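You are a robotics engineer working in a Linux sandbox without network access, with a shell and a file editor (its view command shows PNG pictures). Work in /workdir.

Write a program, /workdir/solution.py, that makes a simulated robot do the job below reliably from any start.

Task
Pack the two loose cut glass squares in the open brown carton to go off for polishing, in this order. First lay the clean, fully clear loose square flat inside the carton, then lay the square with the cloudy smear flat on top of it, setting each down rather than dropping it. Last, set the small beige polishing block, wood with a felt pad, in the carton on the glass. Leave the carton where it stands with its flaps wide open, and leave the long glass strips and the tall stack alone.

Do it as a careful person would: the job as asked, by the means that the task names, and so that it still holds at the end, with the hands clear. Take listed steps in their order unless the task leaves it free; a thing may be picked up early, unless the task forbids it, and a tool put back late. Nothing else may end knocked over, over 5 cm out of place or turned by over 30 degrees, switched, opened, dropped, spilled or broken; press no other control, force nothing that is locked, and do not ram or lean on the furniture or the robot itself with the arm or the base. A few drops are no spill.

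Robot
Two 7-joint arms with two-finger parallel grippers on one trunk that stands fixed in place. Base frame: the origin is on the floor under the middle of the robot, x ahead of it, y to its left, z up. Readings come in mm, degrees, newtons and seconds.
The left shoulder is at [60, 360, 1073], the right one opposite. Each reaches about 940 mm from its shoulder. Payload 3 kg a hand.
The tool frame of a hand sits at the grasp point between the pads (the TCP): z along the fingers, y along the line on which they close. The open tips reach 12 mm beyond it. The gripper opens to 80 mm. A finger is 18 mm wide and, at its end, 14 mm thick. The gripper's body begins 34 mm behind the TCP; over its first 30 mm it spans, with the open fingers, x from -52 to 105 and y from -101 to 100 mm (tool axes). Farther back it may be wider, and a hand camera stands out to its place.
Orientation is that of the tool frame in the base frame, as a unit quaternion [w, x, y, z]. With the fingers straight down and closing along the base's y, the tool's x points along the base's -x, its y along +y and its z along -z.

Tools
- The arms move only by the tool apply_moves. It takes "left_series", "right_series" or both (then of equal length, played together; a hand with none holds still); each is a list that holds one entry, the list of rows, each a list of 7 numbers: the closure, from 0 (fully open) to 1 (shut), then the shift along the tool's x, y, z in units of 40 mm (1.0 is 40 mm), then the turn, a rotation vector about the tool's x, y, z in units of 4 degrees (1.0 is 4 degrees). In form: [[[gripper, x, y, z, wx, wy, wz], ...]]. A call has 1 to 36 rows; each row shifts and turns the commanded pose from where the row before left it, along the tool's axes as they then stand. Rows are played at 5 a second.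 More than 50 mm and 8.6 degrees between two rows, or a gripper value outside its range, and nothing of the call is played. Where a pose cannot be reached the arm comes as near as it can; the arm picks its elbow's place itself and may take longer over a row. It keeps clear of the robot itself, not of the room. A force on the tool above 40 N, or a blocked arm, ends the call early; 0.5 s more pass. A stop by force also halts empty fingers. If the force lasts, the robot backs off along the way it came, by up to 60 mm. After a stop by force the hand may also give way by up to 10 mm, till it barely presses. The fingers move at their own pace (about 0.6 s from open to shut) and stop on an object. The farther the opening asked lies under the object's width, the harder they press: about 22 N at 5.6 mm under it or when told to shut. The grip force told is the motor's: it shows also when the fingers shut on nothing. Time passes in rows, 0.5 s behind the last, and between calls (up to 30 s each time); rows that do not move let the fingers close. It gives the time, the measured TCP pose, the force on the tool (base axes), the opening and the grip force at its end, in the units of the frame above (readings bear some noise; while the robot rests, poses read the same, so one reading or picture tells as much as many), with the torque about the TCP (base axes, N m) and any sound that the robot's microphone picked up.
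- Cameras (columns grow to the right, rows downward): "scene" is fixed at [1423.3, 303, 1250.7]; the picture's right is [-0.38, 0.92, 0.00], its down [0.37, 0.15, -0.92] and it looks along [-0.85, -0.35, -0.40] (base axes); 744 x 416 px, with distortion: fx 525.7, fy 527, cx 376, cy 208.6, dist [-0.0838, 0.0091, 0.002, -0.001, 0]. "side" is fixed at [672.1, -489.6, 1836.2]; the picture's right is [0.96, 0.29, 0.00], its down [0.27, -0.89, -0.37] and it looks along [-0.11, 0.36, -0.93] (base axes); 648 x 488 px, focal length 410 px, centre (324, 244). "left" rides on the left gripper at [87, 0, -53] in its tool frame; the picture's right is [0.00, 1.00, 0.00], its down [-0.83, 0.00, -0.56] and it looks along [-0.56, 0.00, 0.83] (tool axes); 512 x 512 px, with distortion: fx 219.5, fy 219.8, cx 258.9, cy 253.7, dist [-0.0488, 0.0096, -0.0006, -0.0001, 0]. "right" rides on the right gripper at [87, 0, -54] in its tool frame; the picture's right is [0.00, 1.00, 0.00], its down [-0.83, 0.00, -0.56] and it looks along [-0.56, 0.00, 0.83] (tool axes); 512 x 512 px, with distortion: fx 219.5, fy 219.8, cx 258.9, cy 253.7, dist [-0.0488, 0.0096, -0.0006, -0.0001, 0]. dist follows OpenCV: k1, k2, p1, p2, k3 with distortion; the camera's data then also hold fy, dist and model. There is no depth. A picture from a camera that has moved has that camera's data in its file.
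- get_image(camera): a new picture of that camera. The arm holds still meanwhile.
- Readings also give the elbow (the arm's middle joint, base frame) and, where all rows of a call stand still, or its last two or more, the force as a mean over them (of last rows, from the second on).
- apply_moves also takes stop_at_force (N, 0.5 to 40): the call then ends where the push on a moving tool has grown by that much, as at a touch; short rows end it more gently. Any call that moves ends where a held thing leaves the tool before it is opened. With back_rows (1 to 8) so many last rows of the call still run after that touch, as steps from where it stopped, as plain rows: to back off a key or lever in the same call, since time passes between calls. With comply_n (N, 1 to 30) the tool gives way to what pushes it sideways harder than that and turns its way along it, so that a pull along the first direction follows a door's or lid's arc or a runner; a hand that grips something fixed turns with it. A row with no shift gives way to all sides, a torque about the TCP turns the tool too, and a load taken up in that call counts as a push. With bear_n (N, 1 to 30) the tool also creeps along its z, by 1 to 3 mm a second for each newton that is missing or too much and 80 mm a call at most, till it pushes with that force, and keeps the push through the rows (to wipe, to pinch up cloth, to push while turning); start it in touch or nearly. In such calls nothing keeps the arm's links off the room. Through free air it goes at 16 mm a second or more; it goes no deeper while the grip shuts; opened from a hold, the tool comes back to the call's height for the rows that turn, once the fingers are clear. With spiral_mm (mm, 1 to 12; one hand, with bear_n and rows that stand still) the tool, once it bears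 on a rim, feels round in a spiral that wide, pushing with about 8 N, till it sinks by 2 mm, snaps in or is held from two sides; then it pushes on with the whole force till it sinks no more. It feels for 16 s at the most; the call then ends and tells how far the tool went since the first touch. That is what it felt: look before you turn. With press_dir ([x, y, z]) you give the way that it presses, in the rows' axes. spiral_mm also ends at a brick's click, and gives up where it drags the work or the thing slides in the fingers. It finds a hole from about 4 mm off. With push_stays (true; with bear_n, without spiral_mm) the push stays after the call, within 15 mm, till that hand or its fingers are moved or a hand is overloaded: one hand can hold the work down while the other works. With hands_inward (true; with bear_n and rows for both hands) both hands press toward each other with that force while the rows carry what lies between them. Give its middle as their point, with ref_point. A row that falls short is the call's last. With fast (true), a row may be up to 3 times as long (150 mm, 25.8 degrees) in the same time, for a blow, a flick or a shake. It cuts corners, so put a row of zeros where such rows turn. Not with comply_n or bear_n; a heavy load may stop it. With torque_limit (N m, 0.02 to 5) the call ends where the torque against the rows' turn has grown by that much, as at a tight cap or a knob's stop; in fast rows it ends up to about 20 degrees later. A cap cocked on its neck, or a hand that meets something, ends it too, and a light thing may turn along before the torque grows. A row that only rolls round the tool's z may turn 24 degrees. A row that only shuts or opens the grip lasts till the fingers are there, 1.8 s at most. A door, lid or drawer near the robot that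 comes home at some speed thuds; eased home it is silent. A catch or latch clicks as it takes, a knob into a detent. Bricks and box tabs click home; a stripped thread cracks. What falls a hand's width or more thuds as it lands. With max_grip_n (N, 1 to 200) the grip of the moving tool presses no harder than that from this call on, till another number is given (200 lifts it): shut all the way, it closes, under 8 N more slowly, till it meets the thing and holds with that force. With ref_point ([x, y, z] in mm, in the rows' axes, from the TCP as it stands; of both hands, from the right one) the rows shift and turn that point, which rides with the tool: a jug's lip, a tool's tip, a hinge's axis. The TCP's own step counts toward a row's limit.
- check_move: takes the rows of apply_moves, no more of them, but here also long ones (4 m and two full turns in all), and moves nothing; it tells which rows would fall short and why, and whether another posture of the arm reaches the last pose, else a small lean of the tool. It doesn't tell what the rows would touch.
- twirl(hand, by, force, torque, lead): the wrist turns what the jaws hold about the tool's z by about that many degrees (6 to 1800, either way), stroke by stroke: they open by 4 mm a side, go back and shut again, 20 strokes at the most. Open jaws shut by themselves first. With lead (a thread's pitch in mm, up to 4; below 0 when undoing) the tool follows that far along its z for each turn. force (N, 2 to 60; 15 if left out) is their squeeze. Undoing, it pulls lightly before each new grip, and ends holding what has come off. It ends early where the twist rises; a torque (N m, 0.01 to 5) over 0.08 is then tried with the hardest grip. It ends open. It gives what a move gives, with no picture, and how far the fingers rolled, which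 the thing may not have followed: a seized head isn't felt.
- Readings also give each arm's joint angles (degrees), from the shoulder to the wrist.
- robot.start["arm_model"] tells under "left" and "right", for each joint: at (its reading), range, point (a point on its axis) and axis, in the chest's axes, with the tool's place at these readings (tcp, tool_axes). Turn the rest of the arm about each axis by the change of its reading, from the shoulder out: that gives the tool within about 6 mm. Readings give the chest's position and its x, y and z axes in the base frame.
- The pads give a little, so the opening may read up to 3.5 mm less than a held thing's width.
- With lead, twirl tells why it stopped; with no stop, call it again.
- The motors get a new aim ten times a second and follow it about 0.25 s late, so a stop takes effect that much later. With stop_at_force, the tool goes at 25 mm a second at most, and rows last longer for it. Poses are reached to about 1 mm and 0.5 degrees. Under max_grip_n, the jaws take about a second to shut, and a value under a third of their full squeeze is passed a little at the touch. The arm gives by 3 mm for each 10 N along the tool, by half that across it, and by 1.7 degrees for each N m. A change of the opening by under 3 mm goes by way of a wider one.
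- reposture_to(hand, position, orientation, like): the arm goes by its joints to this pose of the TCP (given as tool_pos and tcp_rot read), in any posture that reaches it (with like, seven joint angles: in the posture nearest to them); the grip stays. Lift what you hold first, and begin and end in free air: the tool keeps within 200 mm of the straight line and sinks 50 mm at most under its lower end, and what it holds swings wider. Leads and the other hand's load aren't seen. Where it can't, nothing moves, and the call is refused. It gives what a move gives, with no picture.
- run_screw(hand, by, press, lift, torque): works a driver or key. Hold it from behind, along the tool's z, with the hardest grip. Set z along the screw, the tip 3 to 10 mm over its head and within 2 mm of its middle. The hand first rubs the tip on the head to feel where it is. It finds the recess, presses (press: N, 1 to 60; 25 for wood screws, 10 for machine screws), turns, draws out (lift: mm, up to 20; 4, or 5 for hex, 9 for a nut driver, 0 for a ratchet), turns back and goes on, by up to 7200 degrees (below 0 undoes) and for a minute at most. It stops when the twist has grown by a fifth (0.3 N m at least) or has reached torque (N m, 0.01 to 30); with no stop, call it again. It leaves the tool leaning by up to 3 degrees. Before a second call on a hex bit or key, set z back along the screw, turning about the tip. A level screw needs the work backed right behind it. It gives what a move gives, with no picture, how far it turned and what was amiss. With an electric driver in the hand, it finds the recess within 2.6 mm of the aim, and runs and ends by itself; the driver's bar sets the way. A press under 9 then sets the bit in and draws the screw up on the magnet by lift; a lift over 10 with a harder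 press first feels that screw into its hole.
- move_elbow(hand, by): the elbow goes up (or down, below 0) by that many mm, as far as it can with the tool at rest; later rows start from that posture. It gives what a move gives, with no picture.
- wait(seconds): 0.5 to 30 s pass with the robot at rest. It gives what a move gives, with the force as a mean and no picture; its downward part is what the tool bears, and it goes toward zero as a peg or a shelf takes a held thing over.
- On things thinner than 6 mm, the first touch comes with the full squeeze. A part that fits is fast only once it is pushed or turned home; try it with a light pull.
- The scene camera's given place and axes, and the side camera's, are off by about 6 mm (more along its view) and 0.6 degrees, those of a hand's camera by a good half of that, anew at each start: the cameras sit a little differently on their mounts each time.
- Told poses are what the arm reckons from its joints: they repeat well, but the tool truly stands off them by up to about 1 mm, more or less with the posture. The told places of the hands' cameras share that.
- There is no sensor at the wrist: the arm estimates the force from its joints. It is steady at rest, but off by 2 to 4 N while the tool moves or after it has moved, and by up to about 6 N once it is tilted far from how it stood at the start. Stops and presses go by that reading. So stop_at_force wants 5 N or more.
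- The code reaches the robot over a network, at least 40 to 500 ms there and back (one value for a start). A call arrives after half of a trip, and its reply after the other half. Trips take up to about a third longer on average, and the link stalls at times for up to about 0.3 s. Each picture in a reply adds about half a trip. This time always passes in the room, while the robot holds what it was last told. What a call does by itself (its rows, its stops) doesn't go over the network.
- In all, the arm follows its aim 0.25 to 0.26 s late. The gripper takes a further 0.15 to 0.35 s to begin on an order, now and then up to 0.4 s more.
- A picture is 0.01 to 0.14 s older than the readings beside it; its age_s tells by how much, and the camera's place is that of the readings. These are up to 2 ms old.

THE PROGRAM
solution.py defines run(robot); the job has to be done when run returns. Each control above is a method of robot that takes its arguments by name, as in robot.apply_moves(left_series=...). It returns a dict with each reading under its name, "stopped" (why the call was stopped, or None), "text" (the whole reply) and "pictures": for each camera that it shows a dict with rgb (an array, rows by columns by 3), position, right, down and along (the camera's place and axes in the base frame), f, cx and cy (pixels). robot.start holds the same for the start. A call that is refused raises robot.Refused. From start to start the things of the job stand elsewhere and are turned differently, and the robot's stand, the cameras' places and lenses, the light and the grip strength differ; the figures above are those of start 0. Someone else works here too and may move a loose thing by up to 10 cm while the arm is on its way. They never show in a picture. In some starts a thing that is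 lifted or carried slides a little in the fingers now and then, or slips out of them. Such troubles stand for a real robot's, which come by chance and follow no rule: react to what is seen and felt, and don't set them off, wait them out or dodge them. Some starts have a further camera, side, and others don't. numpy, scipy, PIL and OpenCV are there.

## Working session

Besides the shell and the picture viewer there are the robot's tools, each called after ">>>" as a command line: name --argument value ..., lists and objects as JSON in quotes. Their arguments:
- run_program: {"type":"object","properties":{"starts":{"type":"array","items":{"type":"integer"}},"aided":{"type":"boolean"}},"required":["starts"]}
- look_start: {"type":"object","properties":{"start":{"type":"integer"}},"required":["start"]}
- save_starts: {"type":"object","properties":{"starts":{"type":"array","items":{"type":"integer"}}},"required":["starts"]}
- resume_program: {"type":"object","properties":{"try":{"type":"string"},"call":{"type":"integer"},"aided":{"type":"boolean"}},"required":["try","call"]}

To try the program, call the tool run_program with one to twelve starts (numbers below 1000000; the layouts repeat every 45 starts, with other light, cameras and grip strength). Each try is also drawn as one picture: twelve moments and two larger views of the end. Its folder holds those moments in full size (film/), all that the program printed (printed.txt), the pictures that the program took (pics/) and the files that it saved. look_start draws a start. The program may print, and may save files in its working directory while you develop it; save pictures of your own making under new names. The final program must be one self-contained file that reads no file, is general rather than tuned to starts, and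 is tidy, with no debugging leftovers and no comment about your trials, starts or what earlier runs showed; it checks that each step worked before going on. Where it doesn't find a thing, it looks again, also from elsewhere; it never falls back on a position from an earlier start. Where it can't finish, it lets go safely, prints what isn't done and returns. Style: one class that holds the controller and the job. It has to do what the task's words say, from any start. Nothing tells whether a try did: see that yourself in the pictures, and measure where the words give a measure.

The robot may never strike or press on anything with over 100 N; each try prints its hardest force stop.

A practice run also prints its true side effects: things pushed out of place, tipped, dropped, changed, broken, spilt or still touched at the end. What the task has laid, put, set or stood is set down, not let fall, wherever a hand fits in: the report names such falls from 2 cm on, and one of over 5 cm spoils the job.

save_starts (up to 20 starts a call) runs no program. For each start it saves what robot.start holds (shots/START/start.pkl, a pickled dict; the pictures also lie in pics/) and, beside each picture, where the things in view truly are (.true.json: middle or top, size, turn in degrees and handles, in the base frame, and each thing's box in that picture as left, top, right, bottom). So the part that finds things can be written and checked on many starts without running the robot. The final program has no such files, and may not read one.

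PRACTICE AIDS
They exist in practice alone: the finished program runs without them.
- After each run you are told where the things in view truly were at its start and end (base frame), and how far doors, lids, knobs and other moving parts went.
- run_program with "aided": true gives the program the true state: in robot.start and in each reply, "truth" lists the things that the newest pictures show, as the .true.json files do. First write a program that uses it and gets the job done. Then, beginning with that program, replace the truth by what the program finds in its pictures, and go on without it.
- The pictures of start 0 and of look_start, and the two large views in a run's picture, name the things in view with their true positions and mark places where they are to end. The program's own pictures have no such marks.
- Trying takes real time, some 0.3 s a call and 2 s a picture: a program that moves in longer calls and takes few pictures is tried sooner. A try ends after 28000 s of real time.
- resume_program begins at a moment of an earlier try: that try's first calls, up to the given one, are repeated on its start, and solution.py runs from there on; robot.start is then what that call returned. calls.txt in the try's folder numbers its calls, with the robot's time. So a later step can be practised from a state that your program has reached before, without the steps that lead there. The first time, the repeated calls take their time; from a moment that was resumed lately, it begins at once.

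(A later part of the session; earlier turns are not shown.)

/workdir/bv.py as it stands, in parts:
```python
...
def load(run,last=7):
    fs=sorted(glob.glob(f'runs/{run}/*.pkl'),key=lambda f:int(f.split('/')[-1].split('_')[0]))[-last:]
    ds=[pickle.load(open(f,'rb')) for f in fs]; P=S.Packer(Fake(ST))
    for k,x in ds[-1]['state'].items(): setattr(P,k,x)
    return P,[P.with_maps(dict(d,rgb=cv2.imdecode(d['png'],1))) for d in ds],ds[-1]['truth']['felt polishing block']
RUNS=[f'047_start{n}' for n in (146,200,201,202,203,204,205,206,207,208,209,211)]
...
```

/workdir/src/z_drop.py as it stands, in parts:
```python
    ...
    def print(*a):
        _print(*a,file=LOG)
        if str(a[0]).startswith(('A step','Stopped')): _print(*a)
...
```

```bash
cd /workdir && cat src/d_see.py src/d_see2.py src/d_see3.py
```

```text
    # ------------------------------------------------------------------ cameras

    def look(self, hand):
        picture = self.call('get_image', camera=hand)['pictures'][hand]
        position, axes = self.pose(hand)
        told = np.column_stack([picture['right'], picture['down'], picture['along']])
        self.mount.setdefault(hand, ((picture['position'] - position) @ axes, axes.T @ told))
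        return self.with_maps(dict(picture, hand=hand, pose=(position, axes), opening=self.readings[hand + '_opening']))

    def with_maps(self, view):
        """Adds the maps that things are found in. Most are blank where the hand itself shows."""
        red, green, blue = cv2.split((view['rgb'] * self.balance[view['hand']]).astype(np.float32) + 6)
        grey = (red + green + blue) / 3
        teal, yellow = (green - red) / grey, (green - blue) / grey
        shown = np.ones_like(grey)
        shown[int(0.77 * len(grey)):] = np.nan
        self.blank(view, shown, hand_boxes(view['opening'])[-6:], *view['pose'], 4)
        return dict(view, whole=np.log(grey), green=np.clip(teal / 0.25, 0, 1), band=np.maximum(green - red, -10),
                    grey=np.log(grey) * shown, teal=teal * shown, yellow=yellow * shown,
                    brown=np.clip(np.minimum((yellow - teal) / 0.5, yellow / 0.2), 0, 1) * shown)

    def blank(self, view, values, parts, position, axes, margin):
        for centre, attitude, half in parts:
            corners = self.project(view, position + (centre + CORNERS * (half + margin) @ attitude.T) @ axes.T)
            cv2.fillConvexPoly(values, cv2.convexHull(corners.astype(np.int32)), np.nan)

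    def camera(self, view):
        (position, axes), (offset, attitude) = view['pose'], self.mount[view['hand']]
        return position + axes @ offset, axes @ attitude

    def project(self, view, points):
        position, axes = self.camera(view)
        local = ((points - position) @ axes).astype(np.float32)
        x, y = np.clip(np.moveaxis(local[..., :2] / np.maximum(local[..., 2:], 1e-3), -1, 0), -3, 3)
        k1, k2, p1, p2, k3 = map(float, view.get('dist', [0] * 5))
        r = x * x + y * y
        gain = 1 + r * (k1 + r * (k2 + r * k3)) + 2 * p1 * y + 2 * p2 * x
        return np.stack([view['f'] * (x * gain + p2 * r) + view['cx'],
                         view.get('fy', view['f']) * (y * gain + p1 * r) + view['cy']], -1)

    def sample(self, view, name, points):
        """A map's values where these points show; not a number where they don't."""
        pixels = self.project(view, points)
        rows = pixels.reshape(len(pixels), -1, 2)
        return cv2.remap(view[name], rows, None, cv2.INTER_LINEAR, borderValue=np.nan).reshape(pixels.shape[:-1])

    def texture(self, view, points):
        """The fine pattern of brightness at a grid of points, with even contrast."""
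        values = self.sample(view, 'grey', points)
        detail = cv2.GaussianBlur(values, (7, 7), 0.8) - cv2.blur(np.nan_to_num(values), (7, 7))
        return detail / np.sqrt(cv2.GaussianBlur(np.nan_to_num(detail) ** 2, None, 4) + 1e-5)

    def match_texture(self, views):
        """For pairs of views, the rays (in camera axes) that meet at the same bits of the table."""
        points = grid(AREA, 1.5, self.top)
        matches = []
        for (a, first), (b, second) in combinations([(view, self.texture(view, points)) for view in views], 2):
            pairs = []
            for i, j in product(*(range(30, size - 30, 24) for size in first.shape)):
                patch, field = first[i - 18:i + 19, j - 18:j + 19], second[i - 28:i + 29, j - 28:j + 29]
                if np.isnan(patch).any() or np.isnan(field).any():
                    continue
                scores = cv2.matchTemplate(field, patch, cv2.TM_CCOEFF_NORMED)
                u, v = np.unravel_index(scores.argmax(), scores.shape)
                if scores[u, v] > 0.4 and 0 < min(u, v) and max(u, v) < 20:
                    offset = [u + summit(scores[u - 1:u + 2, v]) - 10, v + summit(scores[u, v - 1:v + 2]) - 10, 0]
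                    pairs.append([points[i, j], points[i, j] + 1.5 * np.array(offset)])
            if pairs:
                matches.append([(view, (seen - self.camera(view)[0]) @ self.camera(view)[1])
                                for view, seen in zip((a, b), np.swapaxes(pairs, 0, 1))])
        return matches

    def place_camera(self, view):
        """Finds where a camera sits from the outer edges and the tips of its open hand's dark pads."""
        sides, ones = np.array([[1], [-1]]), np.ones(8)
        edges = np.concatenate([vec(9, 48.9 * sides, np.linspace(-3, 6, 8)), vec(9, sides * np.linspace(42.5, 47, 8), 8.9)])
        outward = np.concatenate([vec(0, sides * ones, 0), vec(0, 0 * sides, ones)])
        position, axes = view['pose']

        def cost(*shift):
            points = edges - vec(*shift)[:, None, None]
            return sum(-np.sign(reach) * self.sample(view, 'whole', position + (points + reach * outward) @ axes.T).mean((1, 2))
                       for reach in (-1.4, -0.6, 0.6, 1.4))
        return minimise(cost, [(-11, 11)] * 3, 60, 40)[1]

    def calibrate(self, views):
        """Finds the table's height, as the level at which the views agree, and how the cameras sit. Tells if it could."""
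        def agreement(height):
            textures = [self.texture(view, grid(AREA, 5, height)) for view in views]
            return sum(np.nansum(a * b) for a, b in combinations(textures, 2))

        def adopt(values):
            self.top = values[6]
            for hand, twist in zip(HANDS, values[:6].reshape(2, 3)):
                self.mount[hand] = self.mount[hand][0], before[hand][1] @ Rotation.from_rotvec(np.radians(twist)).as_matrix()

        def misfit(values):
            adopt(values)
            parts = [values[:6]]
            for pair in matches:
                ends = []
                for view, rays in pair:
                    position, axes = self.camera(view)
                    rays = rays @ axes.T
                    ends.append(position + rays * (self.top - position[2]) / rays[:, 2:])
                parts.append((ends[0] - ends[1])[:, :2].ravel())
            return np.concatenate(parts)

        for first in (True, False):
            for hand in HANDS:
                shift = np.median([self.place_camera(view) for view in views if view['hand'] == hand], 0)
                self.mount[hand] = self.mount[hand][0] + shift, self.mount[hand][1]
            if first:
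                self.top = max(self.shoulder['left'][2] - np.arange(150, 450, 5.0), key=agreement)
            before, matches = dict(self.mount), self.match_texture(views)
            if sum(len(pair[0][1]) for pair in matches) < 100:
                return False
            adopt(least_squares(misfit, np.r_[np.zeros(6), self.top], loss='soft_l1', f_scale=0.8).x)
        for hand in HANDS:
            tints = np.array([[view[name][::4, ::4] for view in views if view['hand'] == hand] for name in ('teal', 'yellow')])
            teal, yellow = np.median(tints[:, np.abs(tints).max(0) < 0.12], -1)
            self.balance[hand] = self.balance[hand] * [1 + teal, 1, 1 + yellow]
        return True

    def contrast(self, views, name, parts, position, axes, reaches):
        """How sharply a map falls off across the edges of boxes at an array of poses, less what is missing inside."""
        inside, outside = (position[:, None] + points @ np.swapaxes(axes, 1, 2) for points in probes(parts, reaches))
        total = 0
        for view in views:
            within, beyond = self.sample(view, name, inside), self.sample(view, name, outside)
            total += np.nan_to_num(within - beyond).mean(-1) - 0.3 * np.nan_to_num(1 - within).mean(-1)
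        return total / len(views)

    def fit_spot(self, views, name, parts, guess, shift, twist):
        """The spot near a guess at which boxes match a map best, and the score of that match."""
        for reaches, spread in (([4, 10], [shift, shift, twist]), ([1, 2.5], [6, 6, 6])):
            def cost(x, y, yaw):
                return -self.contrast(views, name, parts, vec(x, y, self.top), turn(Z, yaw), reaches)
            score, guess = minimise(cost, np.column_stack([guess - spread, guess + spread]), 30, 22)
        return guess, -score

    def densest(self, views, name, height, size):
        """The place on the table above which most views show most of a map."""
        points = grid((self.edge + 20, *AREA[1:]), 5, self.top + height)
        layers = np.array([self.sample(view, name, points) for view in views])
        votes = (np.nan_to_num(layers) - 2 * np.nan_to_num(1 - layers)).sum(0)
        votes = ndimage.gaussian_filter(np.maximum(votes, 0), size / 5, mode='constant')
        return np.r_[points.reshape(-1, 3)[votes.argmax(), :2], 0]

    def without(self, views, parts, spot):
        """The views, blank where a thing stands in the way."""
        for view in views:
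            shown = np.ones_like(view['grey'])
            self.blank(view, shown, parts, np.r_[spot[:2], self.top], turn(Z, spot[2]), 3)
            yield {**view, **{name: view[name] * shown for name in ('grey', 'teal', 'yellow', 'brown')}}

    def plan_view(self, views, name, points):
        """A map at a grid of points, the nearest views counting most."""
        values = np.array([self.sample(view, name, points) for view in views])
        weights = np.array([(300 / norm(points - self.camera(view)[0])) ** 2 for view in views]) * np.isfinite(values)
        return ((np.nan_to_num(values) * weights).sum(0) / (weights.sum(0) + 1e-9)).astype(np.float32)

    def find_edge(self, views):
        """The table's near edge is the sharpest change of colour ahead of the robot."""
        points = grid((AREA[0], 700, -450, 450), 1, self.top)
        profile = np.median(self.plan_view(views, 'teal', points), 1)
        return points[2 + np.abs(profile[4:] - profile[:-4]).argmax(), 0, 0]

    def square_candidates(self, views, area):
        """Spots where four green lines form a square and end at its corners, with the strength of the faintest."""
        step = SIDE / 72
        points = grid(area, step, self.top + PANE / 2)
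        teal = self.plan_view(views, 'teal', points)
        size = int(np.hypot(*teal.shape)) + 100
        best, best_yaw = np.zeros_like(teal), np.zeros_like(teal)
        for yaw in np.arange(0, 90, 2.0):
            warp = cv2.getRotationMatrix2D((teal.shape[1] / 2, teal.shape[0] / 2), -yaw, 1)
            warp[:, 2] += (size - np.array(teal.shape[::-1])) / 2
            turned = cv2.warpAffine(teal, warp, (size, size))
            sides = []
            for axis in (0, 1):
                lines = ndimage.uniform_filter1d(turned, 21, axis)
                ridge = np.clip(lines - np.maximum(np.roll(lines, 3, 1 - axis), np.roll(lines, -3, 1 - axis)), -0.01, 0.04)
                line, near = (ndimage.maximum_filter1d(ridge, width, 1 - axis) for width in (3, 9))
                side = ((line + np.roll(line, 21, axis) + np.roll(line, -21, axis)) / 3
                        - 0.8 * np.maximum(np.roll(near, 52, axis), np.roll(near, -52, axis)))
                sides += [np.roll(side, across, 1 - axis) for across in (36, -36)]
            score = (np.sum(sides, 0) - np.max(sides, 0)) / 3
            score = cv2.warpAffine(score, warp, teal.shape[::-1], flags=cv2.WARP_INVERSE_MAP | cv2.INTER_LINEAR)
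            best_yaw[score > best] = yaw
            best = np.maximum(best, score)
        peaks = np.argwhere((best == ndimage.maximum_filter(best, 61)) & (best > 0.002))
        return sorted(((best[i, j], np.r_[points[i, j, :2], best_yaw[i, j]]) for i, j in peaks), key=lambda entry: -entry[0])

    def fit_square(self, view, guess, spread=(5, 5, 4)):
        """The spot near a guess where a square's green outline shows best, and how well each side shows, faintest first."""
        outward = apply(turn(Z, [0, 90, 180, 270]), X)[:, None]
        outline = outward * SIDE / 2 + np.cross(Z, outward) * np.linspace(-48, 48, 17)[:, None] + Z * PANE / 2

        def sides(x, y, yaw):
            total = 0
            for reach in (1.2, 3.5):
                on, out, within = (self.sample(view, 'teal', vec(x, y, self.top)[:, None, None]
                                               + apply(turn(Z, yaw)[:, None, None], outline + shift * outward))
                                   for shift in (0, reach, -reach))
                ridge = np.clip(on - (out + within) / 2, -0.05, 0.15)
                total += np.nansum(ridge, -1) / np.maximum(np.isfinite(ridge).sum(-1), 8)
            return total / 2
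        _, spot = minimise(lambda *where: -np.sqrt(np.maximum(sides(*where), 0) + 0.002).sum(-1),
                           np.column_stack([guess - spread, guess + spread]), 24, 20)
        return spot, np.sort(sides(*spot[:, None])[0])

    def runs_on(self, view, spot):
        """Whether green lines run on past two corners of a square, as they do at the end of a scored strip."""
        outward = apply(turn(Z, spot[2] + 90 * np.arange(4)), X)[:, None, None, None]
        along = np.array([1, -1])[:, None, None, None] * (SIDE / 2 + np.linspace(10, 70, 20))[:, None, None]
        points = np.cross(Z, outward) * along + outward * (SIDE / 2 + np.arange(-9, 10))[:, None]
        teal = self.sample(view, 'teal', np.r_[spot[:2], self.top + PANE / 2] + points)
        ridges = np.nan_to_num(teal[..., 3:-3] - np.maximum(teal[..., 6:], teal[..., :-6]))
        return np.sum(np.median(ridges, -2).max(-1) > 0.02) >= 2

    def square_name(self, view, spot):
        """Tells the squares apart by how much paler and yellower the middle is than the rim; None if they don't both show."""
        ring = apply(turn(Z, spot[2] + np.arange(0, 360, 10.0)), X)
        square = ring / np.abs(ring @ turn(Z, spot[2])).max(-1, keepdims=True)
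        points = np.r_[spot[:2], self.top + PANE] + np.array([8 * ring, 16 * ring, 44 * square, 48 * square])
        paler, yellower = (np.median(self.sample(view, name, points).reshape(2, -1), -1) @ [1, -1]
                           for name in ('grey', 'yellow'))
        return None if np.isnan(paler) else ORDER[int(yellower > 0.017 and paler > 0.05)]

    def find_strips(self, views):
        """Boxes round the green lines that belong to no loose square."""
        points = grid((self.edge + 8, 950, *AREA[2:]), 1.5, self.top + PANE / 2)
        teal = cv2.GaussianBlur(self.plan_view(views, 'teal', points), None, 1.3)
        lines = cv2.morphologyEx(teal, cv2.MORPH_TOPHAT, np.ones((9, 9))) > 0.022
        for spot in self.squares.values():
            lines &= np.abs((points - np.r_[spot[:2], 0]) @ turn(Z, spot[2]))[..., :2].max(-1) > SIDE / 2 + 7
        labels, _ = ndimage.label(lines, np.ones((3, 3)))
        strips = []
        for index, where in enumerate(ndimage.find_objects(labels), 1):
            centre, size, yaw = cv2.minAreaRect(points[where][labels[where] == index, :2].astype(np.float32))
            if max(size) > 50:
                strips.append(self.on_table([*centre, yaw], [*size, PANE]))
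        return strips

    def band_widths(self, view, rays):
        """How wide the green band that starts between the fingers looks along rays in the tool's middle plane."""
        step = 0.002
        points = self.camera(view)[0] + 100 * (rays[:, None] + np.arange(-0.24, 0.24, step)[:, None] * Y) @ view['pose'][1].T
        green = np.nan_to_num(self.sample(view, 'green', points))
        patches, _ = ndimage.label(ndimage.binary_opening(cv2.blur(green, (3, 3)) > 0.5, np.ones((3, 7))))
        between = patches[40:70, 60:-60]
        band = patches == np.bincount(between[between > 0], minlength=2)[1:].argmax() + 1
        slopes = ndimage.gaussian_filter(np.nan_to_num(self.sample(view, 'band', points)), (2, 1.5), (0, 1))
        near = ndimage.maximum_filter1d(band, 9, 1)
        near[:, [0, -1]] = False
        sides = np.clip([(slopes * near).argmax(1), (slopes * near).argmin(1)], 1, band.shape[1] - 2)
        first, second = (side + summit([slopes[np.arange(len(rays)), side + k] for k in (-1, 0, 1)]) for side in sides)
        rough = step * band.sum(1)
        return np.select([rough < 0.024, rough < 0.14], [0, step * np.maximum(second - first, 1)], np.nan)

    def measure_grip(self, view, plan):
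        """The lean, offset and bite of the pinched square. It shows edge on, as a band that is wider where it is nearer."""
        eye = self.mount['left'][0] * [1, 0, 1]
        rays = apply(turn(Y, np.arange(-np.degrees(np.arctan2(eye[0] - 22, -34 - eye[2])), 14, 0.25)), Z)
        widths = self.band_widths(view, rays)
        planned = np.array([plan['lean'], plan['offset'], plan['bite']])

        def cost(lean, offset, bite, gain):
            position, attitude = square_grip(plan['roll'], lean, offset, bite)
            origin, directions = (position + attitude @ eye)[:, None, :2], (rays @ np.swapaxes(attitude, 1, 2))[..., :2] + 1e-9
            enter = ((-np.sign(directions) * SIDE / 2 - origin) / directions).max(-1)
            leave = ((np.sign(directions) * SIDE / 2 - origin) / directions).min(-1)
            expected = np.where(enter < leave, gain[:, None] * PANE / np.maximum(enter, 10), 0)
            misfit = np.nanmean(np.minimum(np.abs(expected - widths), np.where(expected * widths > 0, 0.006, 0.015)), -1)
            return 1e4 * misfit + np.abs(vec(lean, offset, bite) - planned) @ [1, 0.7, 0.7] + 35 * np.abs(gain - 1)

        bounds = np.column_stack([planned - [25, 20, 25], planned + [25, 20, 10]])
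        return minimise(cost, [*bounds, (0.88, 1.12)], 30, 45)[1][:3]

    # ------------------------------------------------------------------ finding things

    def overlook(self, hand, nearer=0):
        """Three views of one side of the table."""
        views = []
        for x, y, z, yaw in OVERLOOKS[hand]:
            self.swing(hand, self.chest + [x - nearer, y, z], turn(Z, yaw + nearer / 3) @ DOWN, 80)
            views.append(self.look(hand))
        return views

    def bearing(self, hand, spot):
        return heading(spot[:2] - self.shoulder[hand][:2])

    def look_at(self, hand, spot, yaw, aside=0):
        """A view of a spot from above, along yaw or turned aside. The hand leans outward as far as its reach demands."""
        bearing = self.bearing(hand, spot)
        last_joint = np.clip(wrap(HANDS[hand] * (yaw - bearing) + 45) - 45, ROLL_RANGE[0] + 20, ROLL_RANGE[1] - 20)
        last_joint -= np.copysign(aside, last_joint + 45)
        axes = turn(Z, bearing) @ turn(Y, -np.arange(0, 44, 3.0)) @ turn(Z, HANDS[hand] * last_joint) @ DOWN
        position = np.r_[spot[:2], self.top] - apply(axes, self.mount[hand][0] + (300 if hand == 'left' else 200) * GAZE)
        index = np.argmin(excess(self.stretch(hand, position, axes)[0], REACH - 15))
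        self.swing(hand, position[index], axes[index], 80)
        return self.look(hand)

    def find_table(self):
        """Views of the table from both hands, with the cameras calibrated on them."""
        for nearer in (0, 70):
            views = self.overlook('right', nearer) + self.overlook('left', nearer)
            if self.calibrate(views):
                return [self.with_maps(view) for view in views]
        raise RuntimeError('the table was not found')

    def survey(self):
        """Finds the table and what stands on it."""
        views = self.find_table()
        self.edge = self.find_edge(views)
        self.find_carton(views[3:])
        guess = self.densest(views[3:], 'green', 60, 30)
        self.stack, score = self.fit_spot(views[3:], 'green', [box(STACK * Z / 2, STACK)], guess, 75, 45)
        self.fixtures = [self.on_table(self.stack, STACK + 8)] if score > 0.03 else []
        self.find_block(views[3:])
        self.find_squares(views, set(ORDER[:2]))
        self.fixtures += self.find_strips(self.unhidden(views))

    def unhidden(self, views):
        """The views without the carton and the stack."""
        views = self.without(views, carton_shape(), self.carton)
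        return list(self.without(views, [box(STACK * Z / 2, STACK + 12)], self.stack))

    def find_carton(self, views):
        for nearer in (70, None):
            guess = self.densest(views, 'brown', 70, 65)
            spot, score = max((self.fit_spot(views, 'brown', carton_shape(), guess, shift, 90) for shift in (50, 120)),
                              key=lambda entry: entry[1])
            if score > 0.05:
                break
            if nearer is None:
                raise RuntimeError('the carton was not found')
            views = self.overlook('left', nearer)
        self.carton = spot if self.carton is None else np.r_[spot[:2], self.carton[2] + wrap(spot[2] - self.carton[2], 180)]

    def block_in(self, views):
        views = self.unhidden(views)
        return self.fit_spot(views, 'brown', WOOD, self.densest(views, 'brown', 22, 15), 45, 90)

    def find_block(self, views):
        for nearer in (0, 70, None):
            spot, score = self.block_in(views)
            if score > (0.04 if len(views) > 1 else 0.1):
                self.block = spot
                return
            if nearer is None:
                raise RuntimeError('the block was not found')
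            views = self.overlook('left', nearer)

    def block_is_there(self, view):
        """Whether a close view agrees with where the block was, as far as no flap hides it."""
        face = np.r_[self.block[:2], self.top] + grid((-40, 41, -22, 23), 4, BLOCK[2]) @ turn(Z, self.block[2]).T
        spot, score = self.block_in([view])
        return (np.mean(self.sample(self.unhidden([view])[0], 'brown', face) < 0.3) < 0.15
                and (score < 0.2 or norm((spot - self.block)[:2]) < 10))

    def squares_in(self, view, near):
        """The loose squares that a close view shows round a spot, by name."""
        found = {}
        for score, spot in self.square_candidates([view], np.repeat(near[:2], 2) + [-190, 190, -190, 190])[:3]:
            spot, sides = self.fit_square(view, spot)
            name = self.square_name(view, spot)
            if name and score > 0.013 and sides[1] > 0.02 and not self.runs_on(view, spot):
                found.setdefault(name, spot)
        return found

    def find_squares(self, views, names):
        """Takes a close look at the likely places till the named squares are found."""
        missing = set(names)
        for nearer in (70, None):
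            for _, spot in self.square_candidates(self.unhidden(views), (self.edge - 60, 950, -700, 700))[:4]:
                hand = 'left' if spot[1] > 60 else 'right'
                found = self.squares_in(self.unhidden([self.look_at(hand, spot, 0)])[0], spot)
                self.squares.update({name: found[name] for name in missing & set(found)})
                missing -= set(found)
                if not missing:
                    return
            if nearer is None:
                raise RuntimeError(f'the {" and the ".join(sorted(missing))} could not be found')
            views = self.overlook('right', nearer) + self.overlook('left', nearer)

    def find_square(self, name):
        """Looks at a square where it last was, and all over the table if it is gone."""
        spot = self.squares.pop(name, None)
        for aside in () if spot is None else (0, 35):
            found = self.squares_in(self.look_at('right', spot, 0, aside), spot)
            self.squares.update({other: found[other] for other in found if other not in self.packed})
            if name in found:
                return
        self.find_squares(self.overlook('right') + self.overlook('left'), {name})

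    def carton_in(self, view):
        """The carton's spot in a close view that may show a held square, or None if it isn't near where it was."""
        held = cv2.dilate((cv2.blur(view['green'], (3, 3)) > 0.4).astype(np.uint8), np.ones((7, 7)))
        view = dict(view, brown=np.where(held, np.float32('nan'), view['brown']))
        spot, score = self.fit_spot([view], 'brown', carton_shape(), self.carton, 15, 8)
        return spot if score > 0.08 and norm((spot - self.carton)[:2]) < 13 else None

    def look_into_carton(self, aside):
        for _ in range(2):
            far = norm(self.carton[:2] - self.shoulder['left'][:2]) > 790
            yaw = self.bearing('left', self.carton) - 170 if far else self.carton[2] + self.end
            view = self.look_at('left', self.carton, yaw, aside)
            spot = self.carton_in(view)
            if spot is not None:
                self.carton = spot
                return view
            self.find_carton(self.overlook('left'))
        raise RuntimeError('the carton was not found')

    def shows_packed(self, view, name):
        """Whether a view shows a thing on the carton's floor.

        The clear square shows by its green edges, the other by its pale smear, the block as brown as bright as the smear.
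        """
        points = np.r_[self.carton[:2], self.top] + grid((-68, 69, -60, 61), 1, FLOOR + PANE) @ turn(Z, self.carton[2]).T
        teal, yellow, grey = (self.sample(view, map_name, points) for map_name in ('teal', 'yellow', 'grey'))
        if name == ORDER[0]:
            return np.sum(teal > -0.1) > 100
        if name == ORDER[1]:
            return ndimage.binary_opening(yellow - teal < 0.25, np.ones((15, 15))).sum() > 1200
        middle = np.s_[18:-18, 12:-12]
        return np.sum((yellow - teal > 0.4)[middle] & (grey[middle] > np.nanpercentile(grey[middle], 90) - 0.2)) > 1200
```

```bash
cd /workdir && ls runs/048_start163 && grep -n -i "left the tool" runs/048_start163/calls.txt | cut -c1-400; sed -n 108,122p runs/048_start163/calls.txt | cut -c1-220; grep -l "left the tool" runs/*/printed.txt | wc -l; grep -l "left the tool" runs/*/printed.txt | tr '\n' ' '; cat bv.py; cat src/z_drop.py | tail -45
```

```text
calls.txt
film
film.png
pics
printed.txt
solution.py
108 239.5 s apply_moves
109 241.3 s apply_moves
110 243.4 s apply_moves
111 244.8 s apply_moves
112 248.6 s apply_moves
113 248.7 s get_image
114 251.1 s apply_moves
115 251.2 s get_image
116 259.3 s apply_moves
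117 259.4 s get_image
118 273.8 s apply_moves
119 275.1 s apply_moves
120 275.2 s get_image
121 277.1 s apply_moves
122 278.9 s apply_moves
21
runs/021_start59/printed.txt runs/027_start60/printed.txt runs/027_start63/printed.txt runs/027_start68/printed.txt runs/028_start63/printed.txt runs/032_start94/printed.txt runs/033_start105/printed.txt runs/033_start112/printed.txt runs/034_start36/printed.txt runs/034_start43/printed.txt runs/038_start82/printed.txt runs/038_start86/printed.txt runs/042_start129/printed.txt runs/043_start134/printed.txt runs/043_start141/printed.txt runs/044_start150/printed.txt runs/044_start151/printed.txt runs/044_start153/printed.txt runs/047_start208/printed.txt runs/048_start163/printed.txt runs/048_start165/printed.txt """Views of the fallen block."""
import glob,pickle,sys,numpy as np,cv2
from rp import Fake
import solution as S
ST=pickle.load(open('shots/0/start.pkl','rb'))
def load(run,last=7):
    fs=sorted(glob.glob(f'runs/{run}/*.pkl'),key=lambda f:int(f.split('/')[-1].split('_')[0]))[-last:]
    ds=[pickle.load(open(f,'rb')) for f in fs]; P=S.Packer(Fake(ST))
    for k,x in ds[-1]['state'].items(): setattr(P,k,x)
    return P,[P.with_maps(dict(d,rgb=cv2.imdecode(d['png'],1))) for d in ds],ds[-1]['truth']['felt polishing block']
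RUNS=[f'047_start{n}' for n in (146,200,201,202,203,204,205,206,207,208,209,211)]
def crop(P,v,c,r=64,im=None):
    p=P.project(v,np.array(c)); im=v['rgb'][...,::-1] if im is None else im
    return cv2.resize(cv2.getRectSubPix(np.ascontiguousarray(im),(2*r,2*r),tuple(map(float,p))),(190,190))
if __name__=='__main__':
    rows=[]
    for run in RUNS:
        P,V,t=load(run); rows.append(np.hstack([crop(P,V[i],t['centre']) for i in (0,3,5,6)]))
    cv2.imwrite('v/a.png',np.hstack([np.vstack(rows[:6]),np.vstack(rows[6:])]))
    def true_grip(s,plan):
        g=s.truth[NAMES[s.cur]]; p,R=s.pose('left'); c=(np.array(g['centre'])-p)@R
        def yaw(l):
            A=R@square_grip(plan['roll'],l,0,0)[1].T
            return min(abs(wrap(heading(A[:,0])-g['yaw'],90)),abs(wrap(heading(A[:,1])-g['yaw'],90)))
        lean=min(plan['lean']+np.arange(-20,20,0.1),key=lambda l:yaw(l)+0.01*abs(l-plan['lean']))
        H=square_grip(plan['roll'],lean,0,0)[1]; q=-H@c
        bite=(q[0]+SIDE/2)/H[0,2]
        return np.array([lean,q[1]-bite*H[1,2],bite])
    def measure_grip(s,view,plan):
        g=super().measure_grip(view,plan); o,A=square_grip(plan['roll'],*g); p,R=s.pose('left')
        print('grip',np.array(g),'centre err',(-o@A-(np.array(s.truth[NAMES[s.cur]]['centre'])-p)@R)[[0,2]] if s.truth else '','#',s.n); return g
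    def mark(s,tag):
        if not s.truth: return print(tag,'t %.0f'%s.readings['t'],'op',s.readings['left_opening'])
        g=s.truth[NAMES[s.cur]]; p,R=s.pose('left')
        print(tag.ljust(7),'t %.0f'%s.readings['t'],'inhand',(np.array(g['centre'])-p)@R,'yaw',g['yaw'],'tilt',g['tilt'],g['foot_top_z'],'carton',-s.err('carton',s.carton),'op',s.readings['left_opening'],'st %.0f'%s.stretch('left',p,R)[0])

class Dropper(Dev):
    """Practice only: lets the block go over the carton's rim, flap or opening."""
    done=False
    def block_carry(s,plan,lift):
        way=super().block_carry(plan,lift)
        if s.done or s.readings['left_opening']<40: return way
        o,A=s.block_grip(*plan[:3]); rng=np.random.default_rng(int(s.carton[0]*1000)+s.calls); zone=[]
        for p,R,_ in way:
            R=R@A.T; c=p-R@o
            zone.append(min(separation((c*[1,1,0]+850*Z,turn(Z,heading(R[:,0])),np.array([45,27.5,200])),b) for b in s.carton_boxes(s.carton))<-3 or norm((c-s.carton)[:2])<60)
        ks=[k for k in range(4,len(way)) if zone[k]]; k=ks[int(len(ks)*rng.random()**1.7)]
        s.follow('left',way[1:k]+[(*way[k][:2],None)],step=25)
        s.move('left',opening=70,rest=5); s.move('left',opening=0,rest=3)
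        s.look('left'); t=s.truth[NAMES['block']]
        s.way_back=[]; s.withdraw(); s.look_into_carton(0); t=s.truth[NAMES['block']]
        q=(np.array(t['centre'])-np.r_[s.carton[:2],800])@turn(Z,s.carton[2])
        print('LANDED k',k,'of',ks[0],len(way),'in carton frame',q,'tilt',t['tilt'],t['foot_top_z'],'yaw %.0f'%wrap(t['yaw']-s.carton[2]),'#',s.n,'call',s.calls)
        s.done=t['tilt']>3 or t['foot_top_z'][0]>803
        if s.done and STOP:
            s.look_into_carton(40); s.overlook('left'); spot=s.spot('block')
            for aside in (0,60): s.look_at('left',spot,heading(s.carton-spot),aside)
            raise SystemError
        raise RuntimeError('INJECTED drop')
STOP=True
def run(robot):
    d=Dropper(robot)
    with suppress(SystemError): d.run()
    print('end t',d.readings['t'],'calls',d.calls)
```

```bash
cd /workdir && for r in $(grep -l "left the tool" runs/*/printed.txt); do echo $r $(grep -o "stopped in row [0-9]*" $r | tr '\n' ' '); done; cat rp.py | head -30; cat res.sh; sed -n 1,60p src/z_aided.py; python3 bv.py
```

```text
runs/021_start59/printed.txt stopped in row 12
runs/027_start60/printed.txt stopped in row 9
runs/027_start63/printed.txt stopped in row 9 stopped in row 12 stopped in row 8
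runs/027_start68/printed.txt stopped in row 17 stopped in row 10
runs/028_start63/printed.txt stopped in row 9 stopped in row 12 stopped in row 8
runs/032_start94/printed.txt stopped in row 8
runs/033_start105/printed.txt stopped in row 11 stopped in row 7
runs/033_start112/printed.txt stopped in row 12
runs/034_start36/printed.txt stopped in row 14
runs/034_start43/printed.txt stopped in row 7
runs/038_start82/printed.txt stopped in row 11
runs/038_start86/printed.txt stopped in row 7
runs/042_start129/printed.txt stopped in row 7 stopped in row 9
runs/043_start134/printed.txt stopped in row 8
runs/043_start141/printed.txt stopped in row 12
runs/044_start150/printed.txt stopped in row 16
runs/044_start151/printed.txt stopped in row 7
runs/044_start153/printed.txt stopped in row 20
runs/047_start208/printed.txt stopped in row 20 stopped in row 7
runs/048_start163/printed.txt stopped in row 8
runs/048_start165/printed.txt stopped in row 9
"""Replays a run's survey offline."""
import glob,json,pickle,sys,importlib,numpy as np,cv2
import solution as S
class Fake:
    class Refused(Exception): pass
    def __init__(s,start): s.start=start
def load(run):
    n=int(run.split('start')[1])
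    st=pickle.load(open(f'shots/{n%45}/start.pkl','rb'))
    P=S.Packer(Fake(st))
    mounts={}
    for h in S.HANDS:
        p=st['pictures'][h]; pos,ax=P.pose(h)
        told=np.column_stack([p['right'],p['down'],p['along']])
        mounts[h]=((np.array(p['position'])-pos)@ax,ax.T@told)
    views=[]
    for f in sorted(glob.glob(f'runs/{run}/pics/*.png')):
        b=f.split('/')[-1]
        if b.startswith('000'): continue
        h=b[4:-4]; j=json.load(open(f[:-4]+'.json'))
        told=np.column_stack([j['right'],j['down'],j['along']])
        ax=S.Rotation.from_matrix(told@mounts[h][1].T).as_matrix(); pos=np.array(j['position'])-ax@mounts[h][0]
        views.append(dict(j,rgb=cv2.imread(f)[...,::-1].copy(),hand=h,pose=(pos,ax),opening=79.9,name=b))
    P.mount=dict(mounts)
    return P,views
if __name__=='__main__':
    P,raw=load(sys.argv[1])
    views=[P.with_maps(v) for v in raw[:6]]
    before=dict(P.mount)
    P.calibrate(views)
#!/bin/bash
# usage: res.sh RUN PICNUM  [python statement(s) to run with d]; prints the call number
f=$(ls /workdir/runs/$1/$(printf %02d $2)_*.pkl)
python3 - "$f" "${3:-}" <<'P'
import sys,pickle
f,code=sys.argv[1:3]; d=pickle.load(open(f,'rb')); print('call',d['call'],f,d['state']['packed'],d['state']['cur'])
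s=open('/workdir/src/z_aided.py').read(); s=s[:s.index('def run(robot):')]
code=code or "d.finish()"
s+=f'''
def run(robot):
    old=pickle.load(open({f!r},'rb'))
    robot.start.setdefault('chest position',[0.1,0,1073.2])
    d=Dev(robot); d.truth={{**old['truth'],**d.truth}}
    for k,x in old['state'].items(): setattr(d,k,x)
    d.opening={{h:robot.start[h+'_opening'] for h in HANDS}}
    {code}
    print('end t',d.readings['t'],'calls',d.calls)
'''
open('/workdir/src/z_res.py','w').write(s)
P
/workdir/build.sh z_res.py

import sys, pickle, time, traceback
if __name__!='solution':
    LOG=open('log.txt','w',buffering=1); _print=print
    def print(*a):
        _print(*a,file=LOG)
        if str(a[0]).startswith(('A step','Stopped')): _print(*a)
np.set_printoptions(precision=1, suppress=True, linewidth=220)
NAMES={'block':'felt polishing block','clear square':'single glass square','smeared square':'smeared glass square','carton':'small carton_top'}
def caller(skip=('follow','move','shift','swing','look','call','look_at','attempt')):
    return [f.name for f in traceback.extract_stack()[:-1] if f.name not in skip and not f.name.startswith('<')][-1]
class Dev(Packer):
    def __init__(s,robot):
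        s.truth={}; s.note(robot.start); super().__init__(robot); s.cur='clear square'; s.n=0; s.calls=0
    def note(s,r):
        for x in r.get('truth',[]): s.truth[x['name']+('_top' if 'top' in x else '')]=x
    def call(s,control,**a):
        r=super().call(control,**a); s.note(r); s.calls+=1
        if r.get('stopped') and ('stop_at_force' not in a or 'left the' in r['stopped']): print('   STOP',caller(),r['stopped'][:90])
        for l in r['text'].split('\n'):
            if 'sound' in l or 'heard' in l or 'out of reach' in l: print('   ',caller(),l)
        return r
    def follow(s,hand,way,**k):
        way=list(way); g=[w[0] for w in way if w[0] is not None]
        try: touched=super().follow(hand,way,**k)
        finally:
            c=caller()
            if g and not s.readings['stopped'] and c!='slide' and norm(g[-1]-s.pose(hand)[0])>3: print('   SHORT',c,hand,g[-1],s.pose(hand)[0],s.readings[hand+'_joint angles'])
        if hand=='left' and c in ('pack_square','stand_square','lower_square','pack_block','carry_square','pick_block','set_block','put_back','withdraw'): s.mark(c[:5]+(' T' if touched else ''))
        if c=='slide' and (touched or k.get('spin')==2): print('   touch' if touched else '   drag','z %.1f'%s.pose(hand)[0][2],s.readings[hand+'_contact_force'])
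        return touched
    def spot(s,n):
        t=s.truth.get(NAMES[n]); return np.full(3,np.nan) if t is None else np.array([*t.get('centre',t.get('top'))[:2],t['yaw']])
    def err(s,n,spot):
        d=spot-s.spot(n); d[2]=wrap(d[2],90); return d
    def look(s,hand):
        v=super().look(hand); s.n+=1
        d={k:x for k,x in v.items() if k not in('whole','band','green','grey','teal','yellow','brown','rgb')}
        d['png']=cv2.imencode('.png',v['rgb'])[1]
        d['state']={k:getattr(s,k) for k in ('mount','balance','top','edge','carton','block','stack','squares','fixtures','packed','end','cur')}; d['truth']=s.truth; d['plan']=getattr(s,'plan',None); d['call']=s.calls
        pickle.dump(d,open('%02d_%s.pkl'%(s.n,caller()),'wb')); return v
    def survey(s):
        super().survey()
        print('survey top %.1f edge %.0f'%(s.top,s.edge),'carton',s.err('carton',s.carton),'block',s.err('block',s.block),[s.err(n,p) for n,p in s.squares.items()],len(s.fixtures))
    def plan_laying(s,yaws,rolls,grip=None):
        c,p=super().plan_laying(yaws,rolls,grip); s.plan=dict(p); print('plan %.1f'%c,np.array(list(p.values()))); return c,p
    def plan_setting(s,spot=None,grip=None):
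        c,p=super().plan_setting(spot,grip); print('setting %.1f'%c,spot,p); return c,p
    def find_square(s,n):
        p=s.squares.get(n); super().find_square(n); print('square',n,s.squares[n],'err',s.err(n,s.squares[n]),'expected',p,'#',s.n)
    def fit_spot(s,views,name,parts,guess,*a):
        spot,score=super().fit_spot(views,name,parts,guess,*a)
        if name=='brown': n='carton' if len(parts)==3 else 'block'; print('   fit',n,caller(('fit_spot',)),'%.2f'%score,s.err(n,spot),'#',s.n)
        return spot,score
    def fit_square(s,*a,**k):
        spot,sides=super().fit_square(*a,**k)
        if caller(('fit_square',)) in('is_there',): print('   there',(sides*100),s.err(s.cur,spot),'#',s.n)
        return spot,sides
    def shows_packed(s,v,n):
        r=super().shows_packed(v,n); print('PACKED',n,r,s.truth and [s.truth[NAMES[n]][k] for k in ('tilt','foot_top_z')]); return r
```

View /workdir/runs/048_start163/film.png

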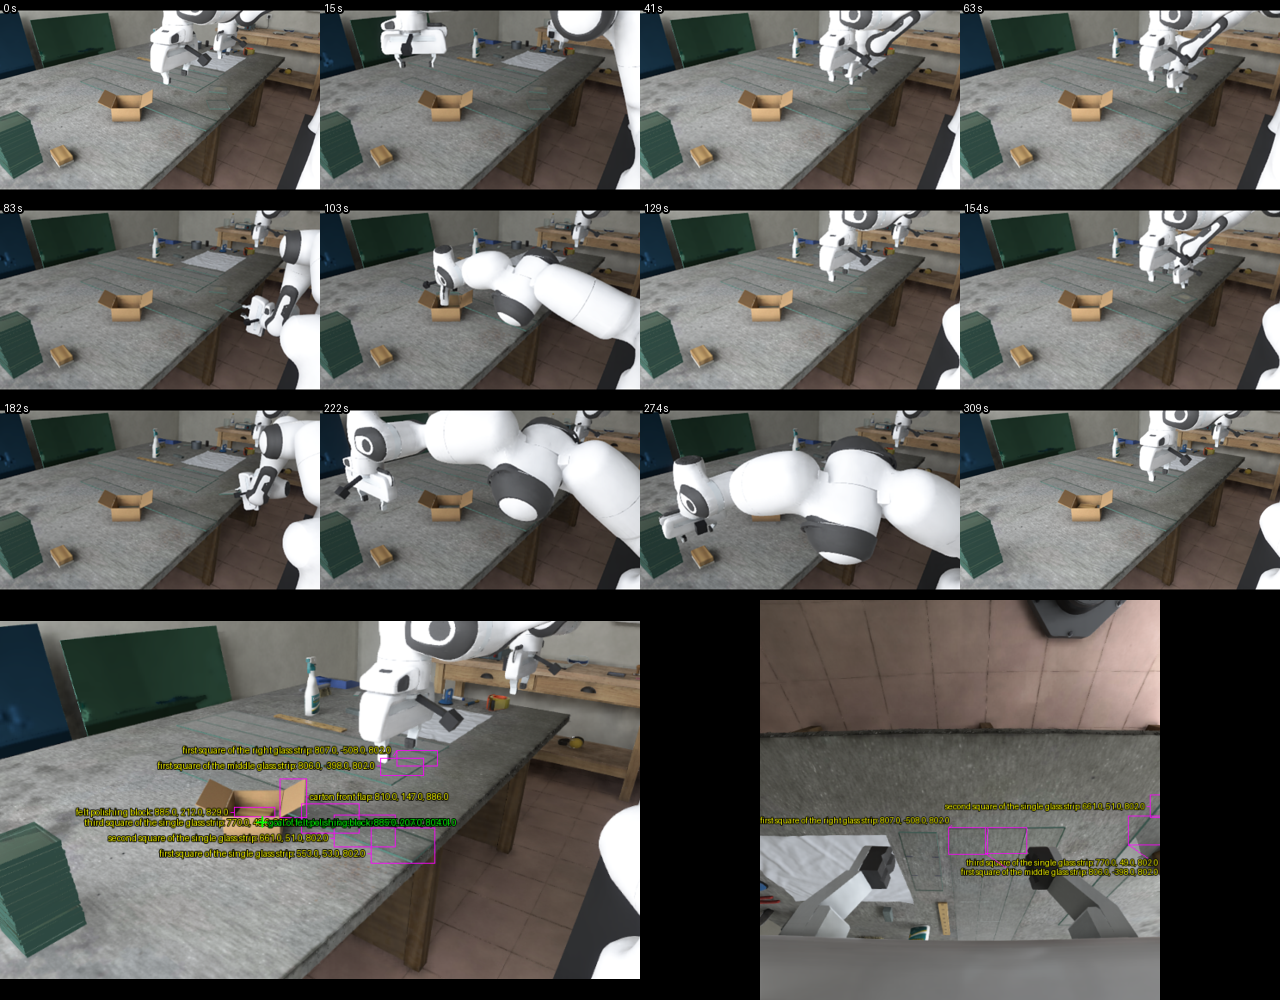

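View /workdir/v/a.png

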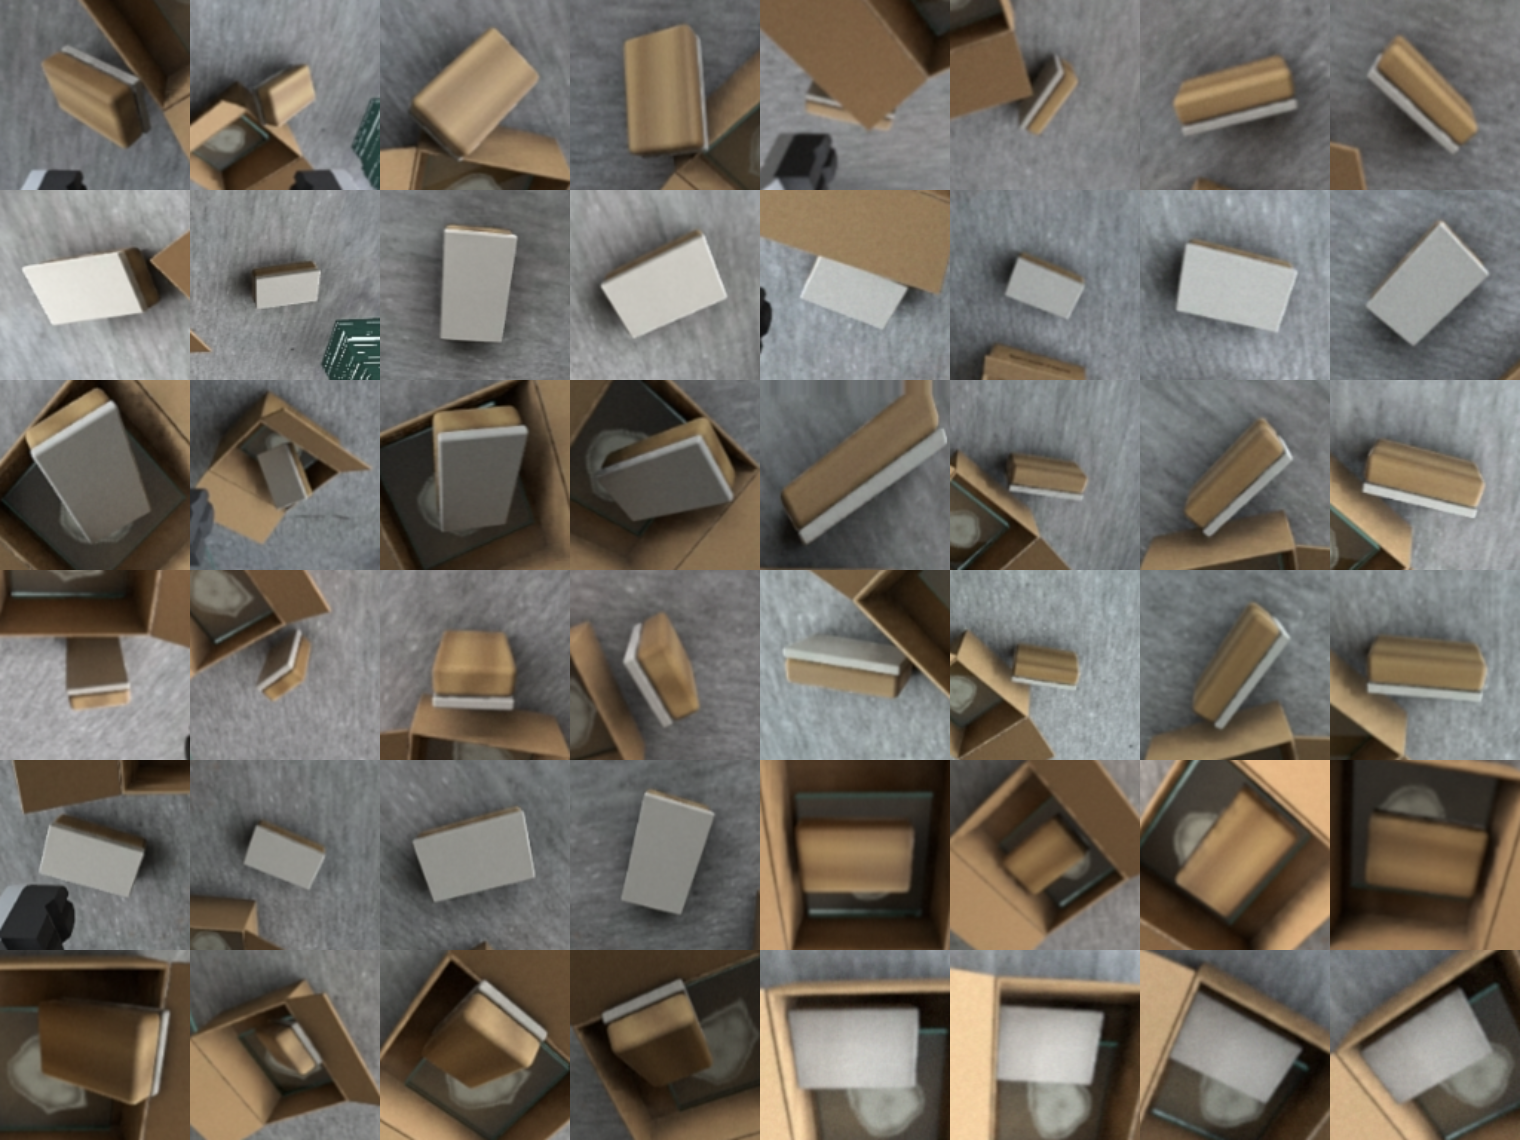

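```bash
cd /workdir && grep -h LANDED runs/047_start*/log.txt; python3 -c "
from bv import *
for r in RUNS:
    P,V,t=load(r); print(r,t['centre'],t['yaw'],t['tilt'],t['foot_top_z'],P.carton.round())
print(t)"
```

```text
LANDED k 18 of 17 34 in carton frame [-118.9  -30.1   48. ] tilt 45 [800.0, 895.0] yaw -44 # 31 call 117
LANDED k 14 of 12 38 in carton frame [112.9 240.4  15. ] tilt 180 [800.0, 830.0] yaw 60 # 33 call 125
LANDED k 18 of 10 24 in carton frame [ 25.9 -10.2  55. ] tilt 138 [814.0, 896.0] yaw -17 # 33 call 125
LANDED k 13 of 10 26 in carton frame [127.7  24.4  45. ] tilt 90 [800.0, 890.0] yaw -171 # 33 call 123
LANDED k 21 of 19 30 in carton frame [-158.6  111.5   15. ] tilt 180 [800.0, 830.0] yaw 70 # 33 call 123
LANDED k 12 of 7 20 in carton frame [-22.7  26.8  56. ] tilt 45 [814.0, 899.0] yaw 92 # 29 call 109
LANDED k 18 of 18 31 in carton frame [-82.6 169.6  27. ] tilt 90 [800.0, 855.0] yaw 41 # 31 call 117
LANDED k 12 of 9 26 in carton frame [-28.6 193.2  15. ] tilt 180 [800.0, 830.0] yaw -5 # 33 call 125
LANDED k 16 of 15 39 in carton frame [-126.3   30.7   27. ] tilt 90 [800.0, 855.0] yaw -58 # 31 call 117
LANDED k 19 of 19 33 in carton frame [-129.7   37.8   27. ] tilt 90 [800.0, 855.0] yaw -51 # 39 call 143
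LANDED k 13 of 8 15 in carton frame [ 4.  -9.5 29. ] tilt 0 [814.0, 844.0] yaw 91 # 31 call 118
LANDED k 14 of 10 19 in carton frame [-33.1 -18.6  29. ] tilt 180 [814.0, 844.0] yaw -90 # 33 call 125
047_start146 [823.0, 496.0, 848.0] -86.0 45 [800.0, 895.0] [931. 438. -42.]
047_start200 [832.0, 501.0, 815.0] 99.0 180 [800.0, 830.0] [897. 242.  39.]
047_start201 [954.0, 257.0, 855.0] 30.0 138 [814.0, 896.0] [929. 245.  47.]
047_start202 [776.0, 255.0, 845.0] -143.0 90 [800.0, 890.0] [675. 173.  28.]
047_start203 [751.0, 253.0, 815.0] 64.0 180 [800.0, 830.0] [898. 127.  -6.]
047_start204 [759.0, 153.0, 856.0] 111.0 45 [814.0, 899.0] [789. 135.  19.]
047_start205 [753.0, 372.0, 827.0] -29.0 90 [800.0, 855.0] [621. 238. -70.]
047_start206 [754.0, 288.0, 815.0] 65.0 180 [800.0, 830.0] [946. 250.  70.]
047_start207 [716.0, 421.0, 827.0] -98.0 90 [800.0, 855.0] [793. 317. -40.]
047_start208 [831.0, 329.0, 827.0] -101.0 90 [800.0, 855.0] [885. 206. -50.]
047_start209 [698.0, 192.0, 829.0] 126.0 0 [814.0, 844.0] [690. 197.  35.]
047_start211 [552.0, 380.0, 829.0] -93.0 180 [814.0, 844.0] [586. 396.  -3.]
{'name': 'felt polishing block', 'centre': [552.0, 380.0, 829.0], 'size': [90.0, 55.0, 30.0], 'yaw': -93.0, 'tilt': 180, 'foot_top_z': [814.0, 844.0]}
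```

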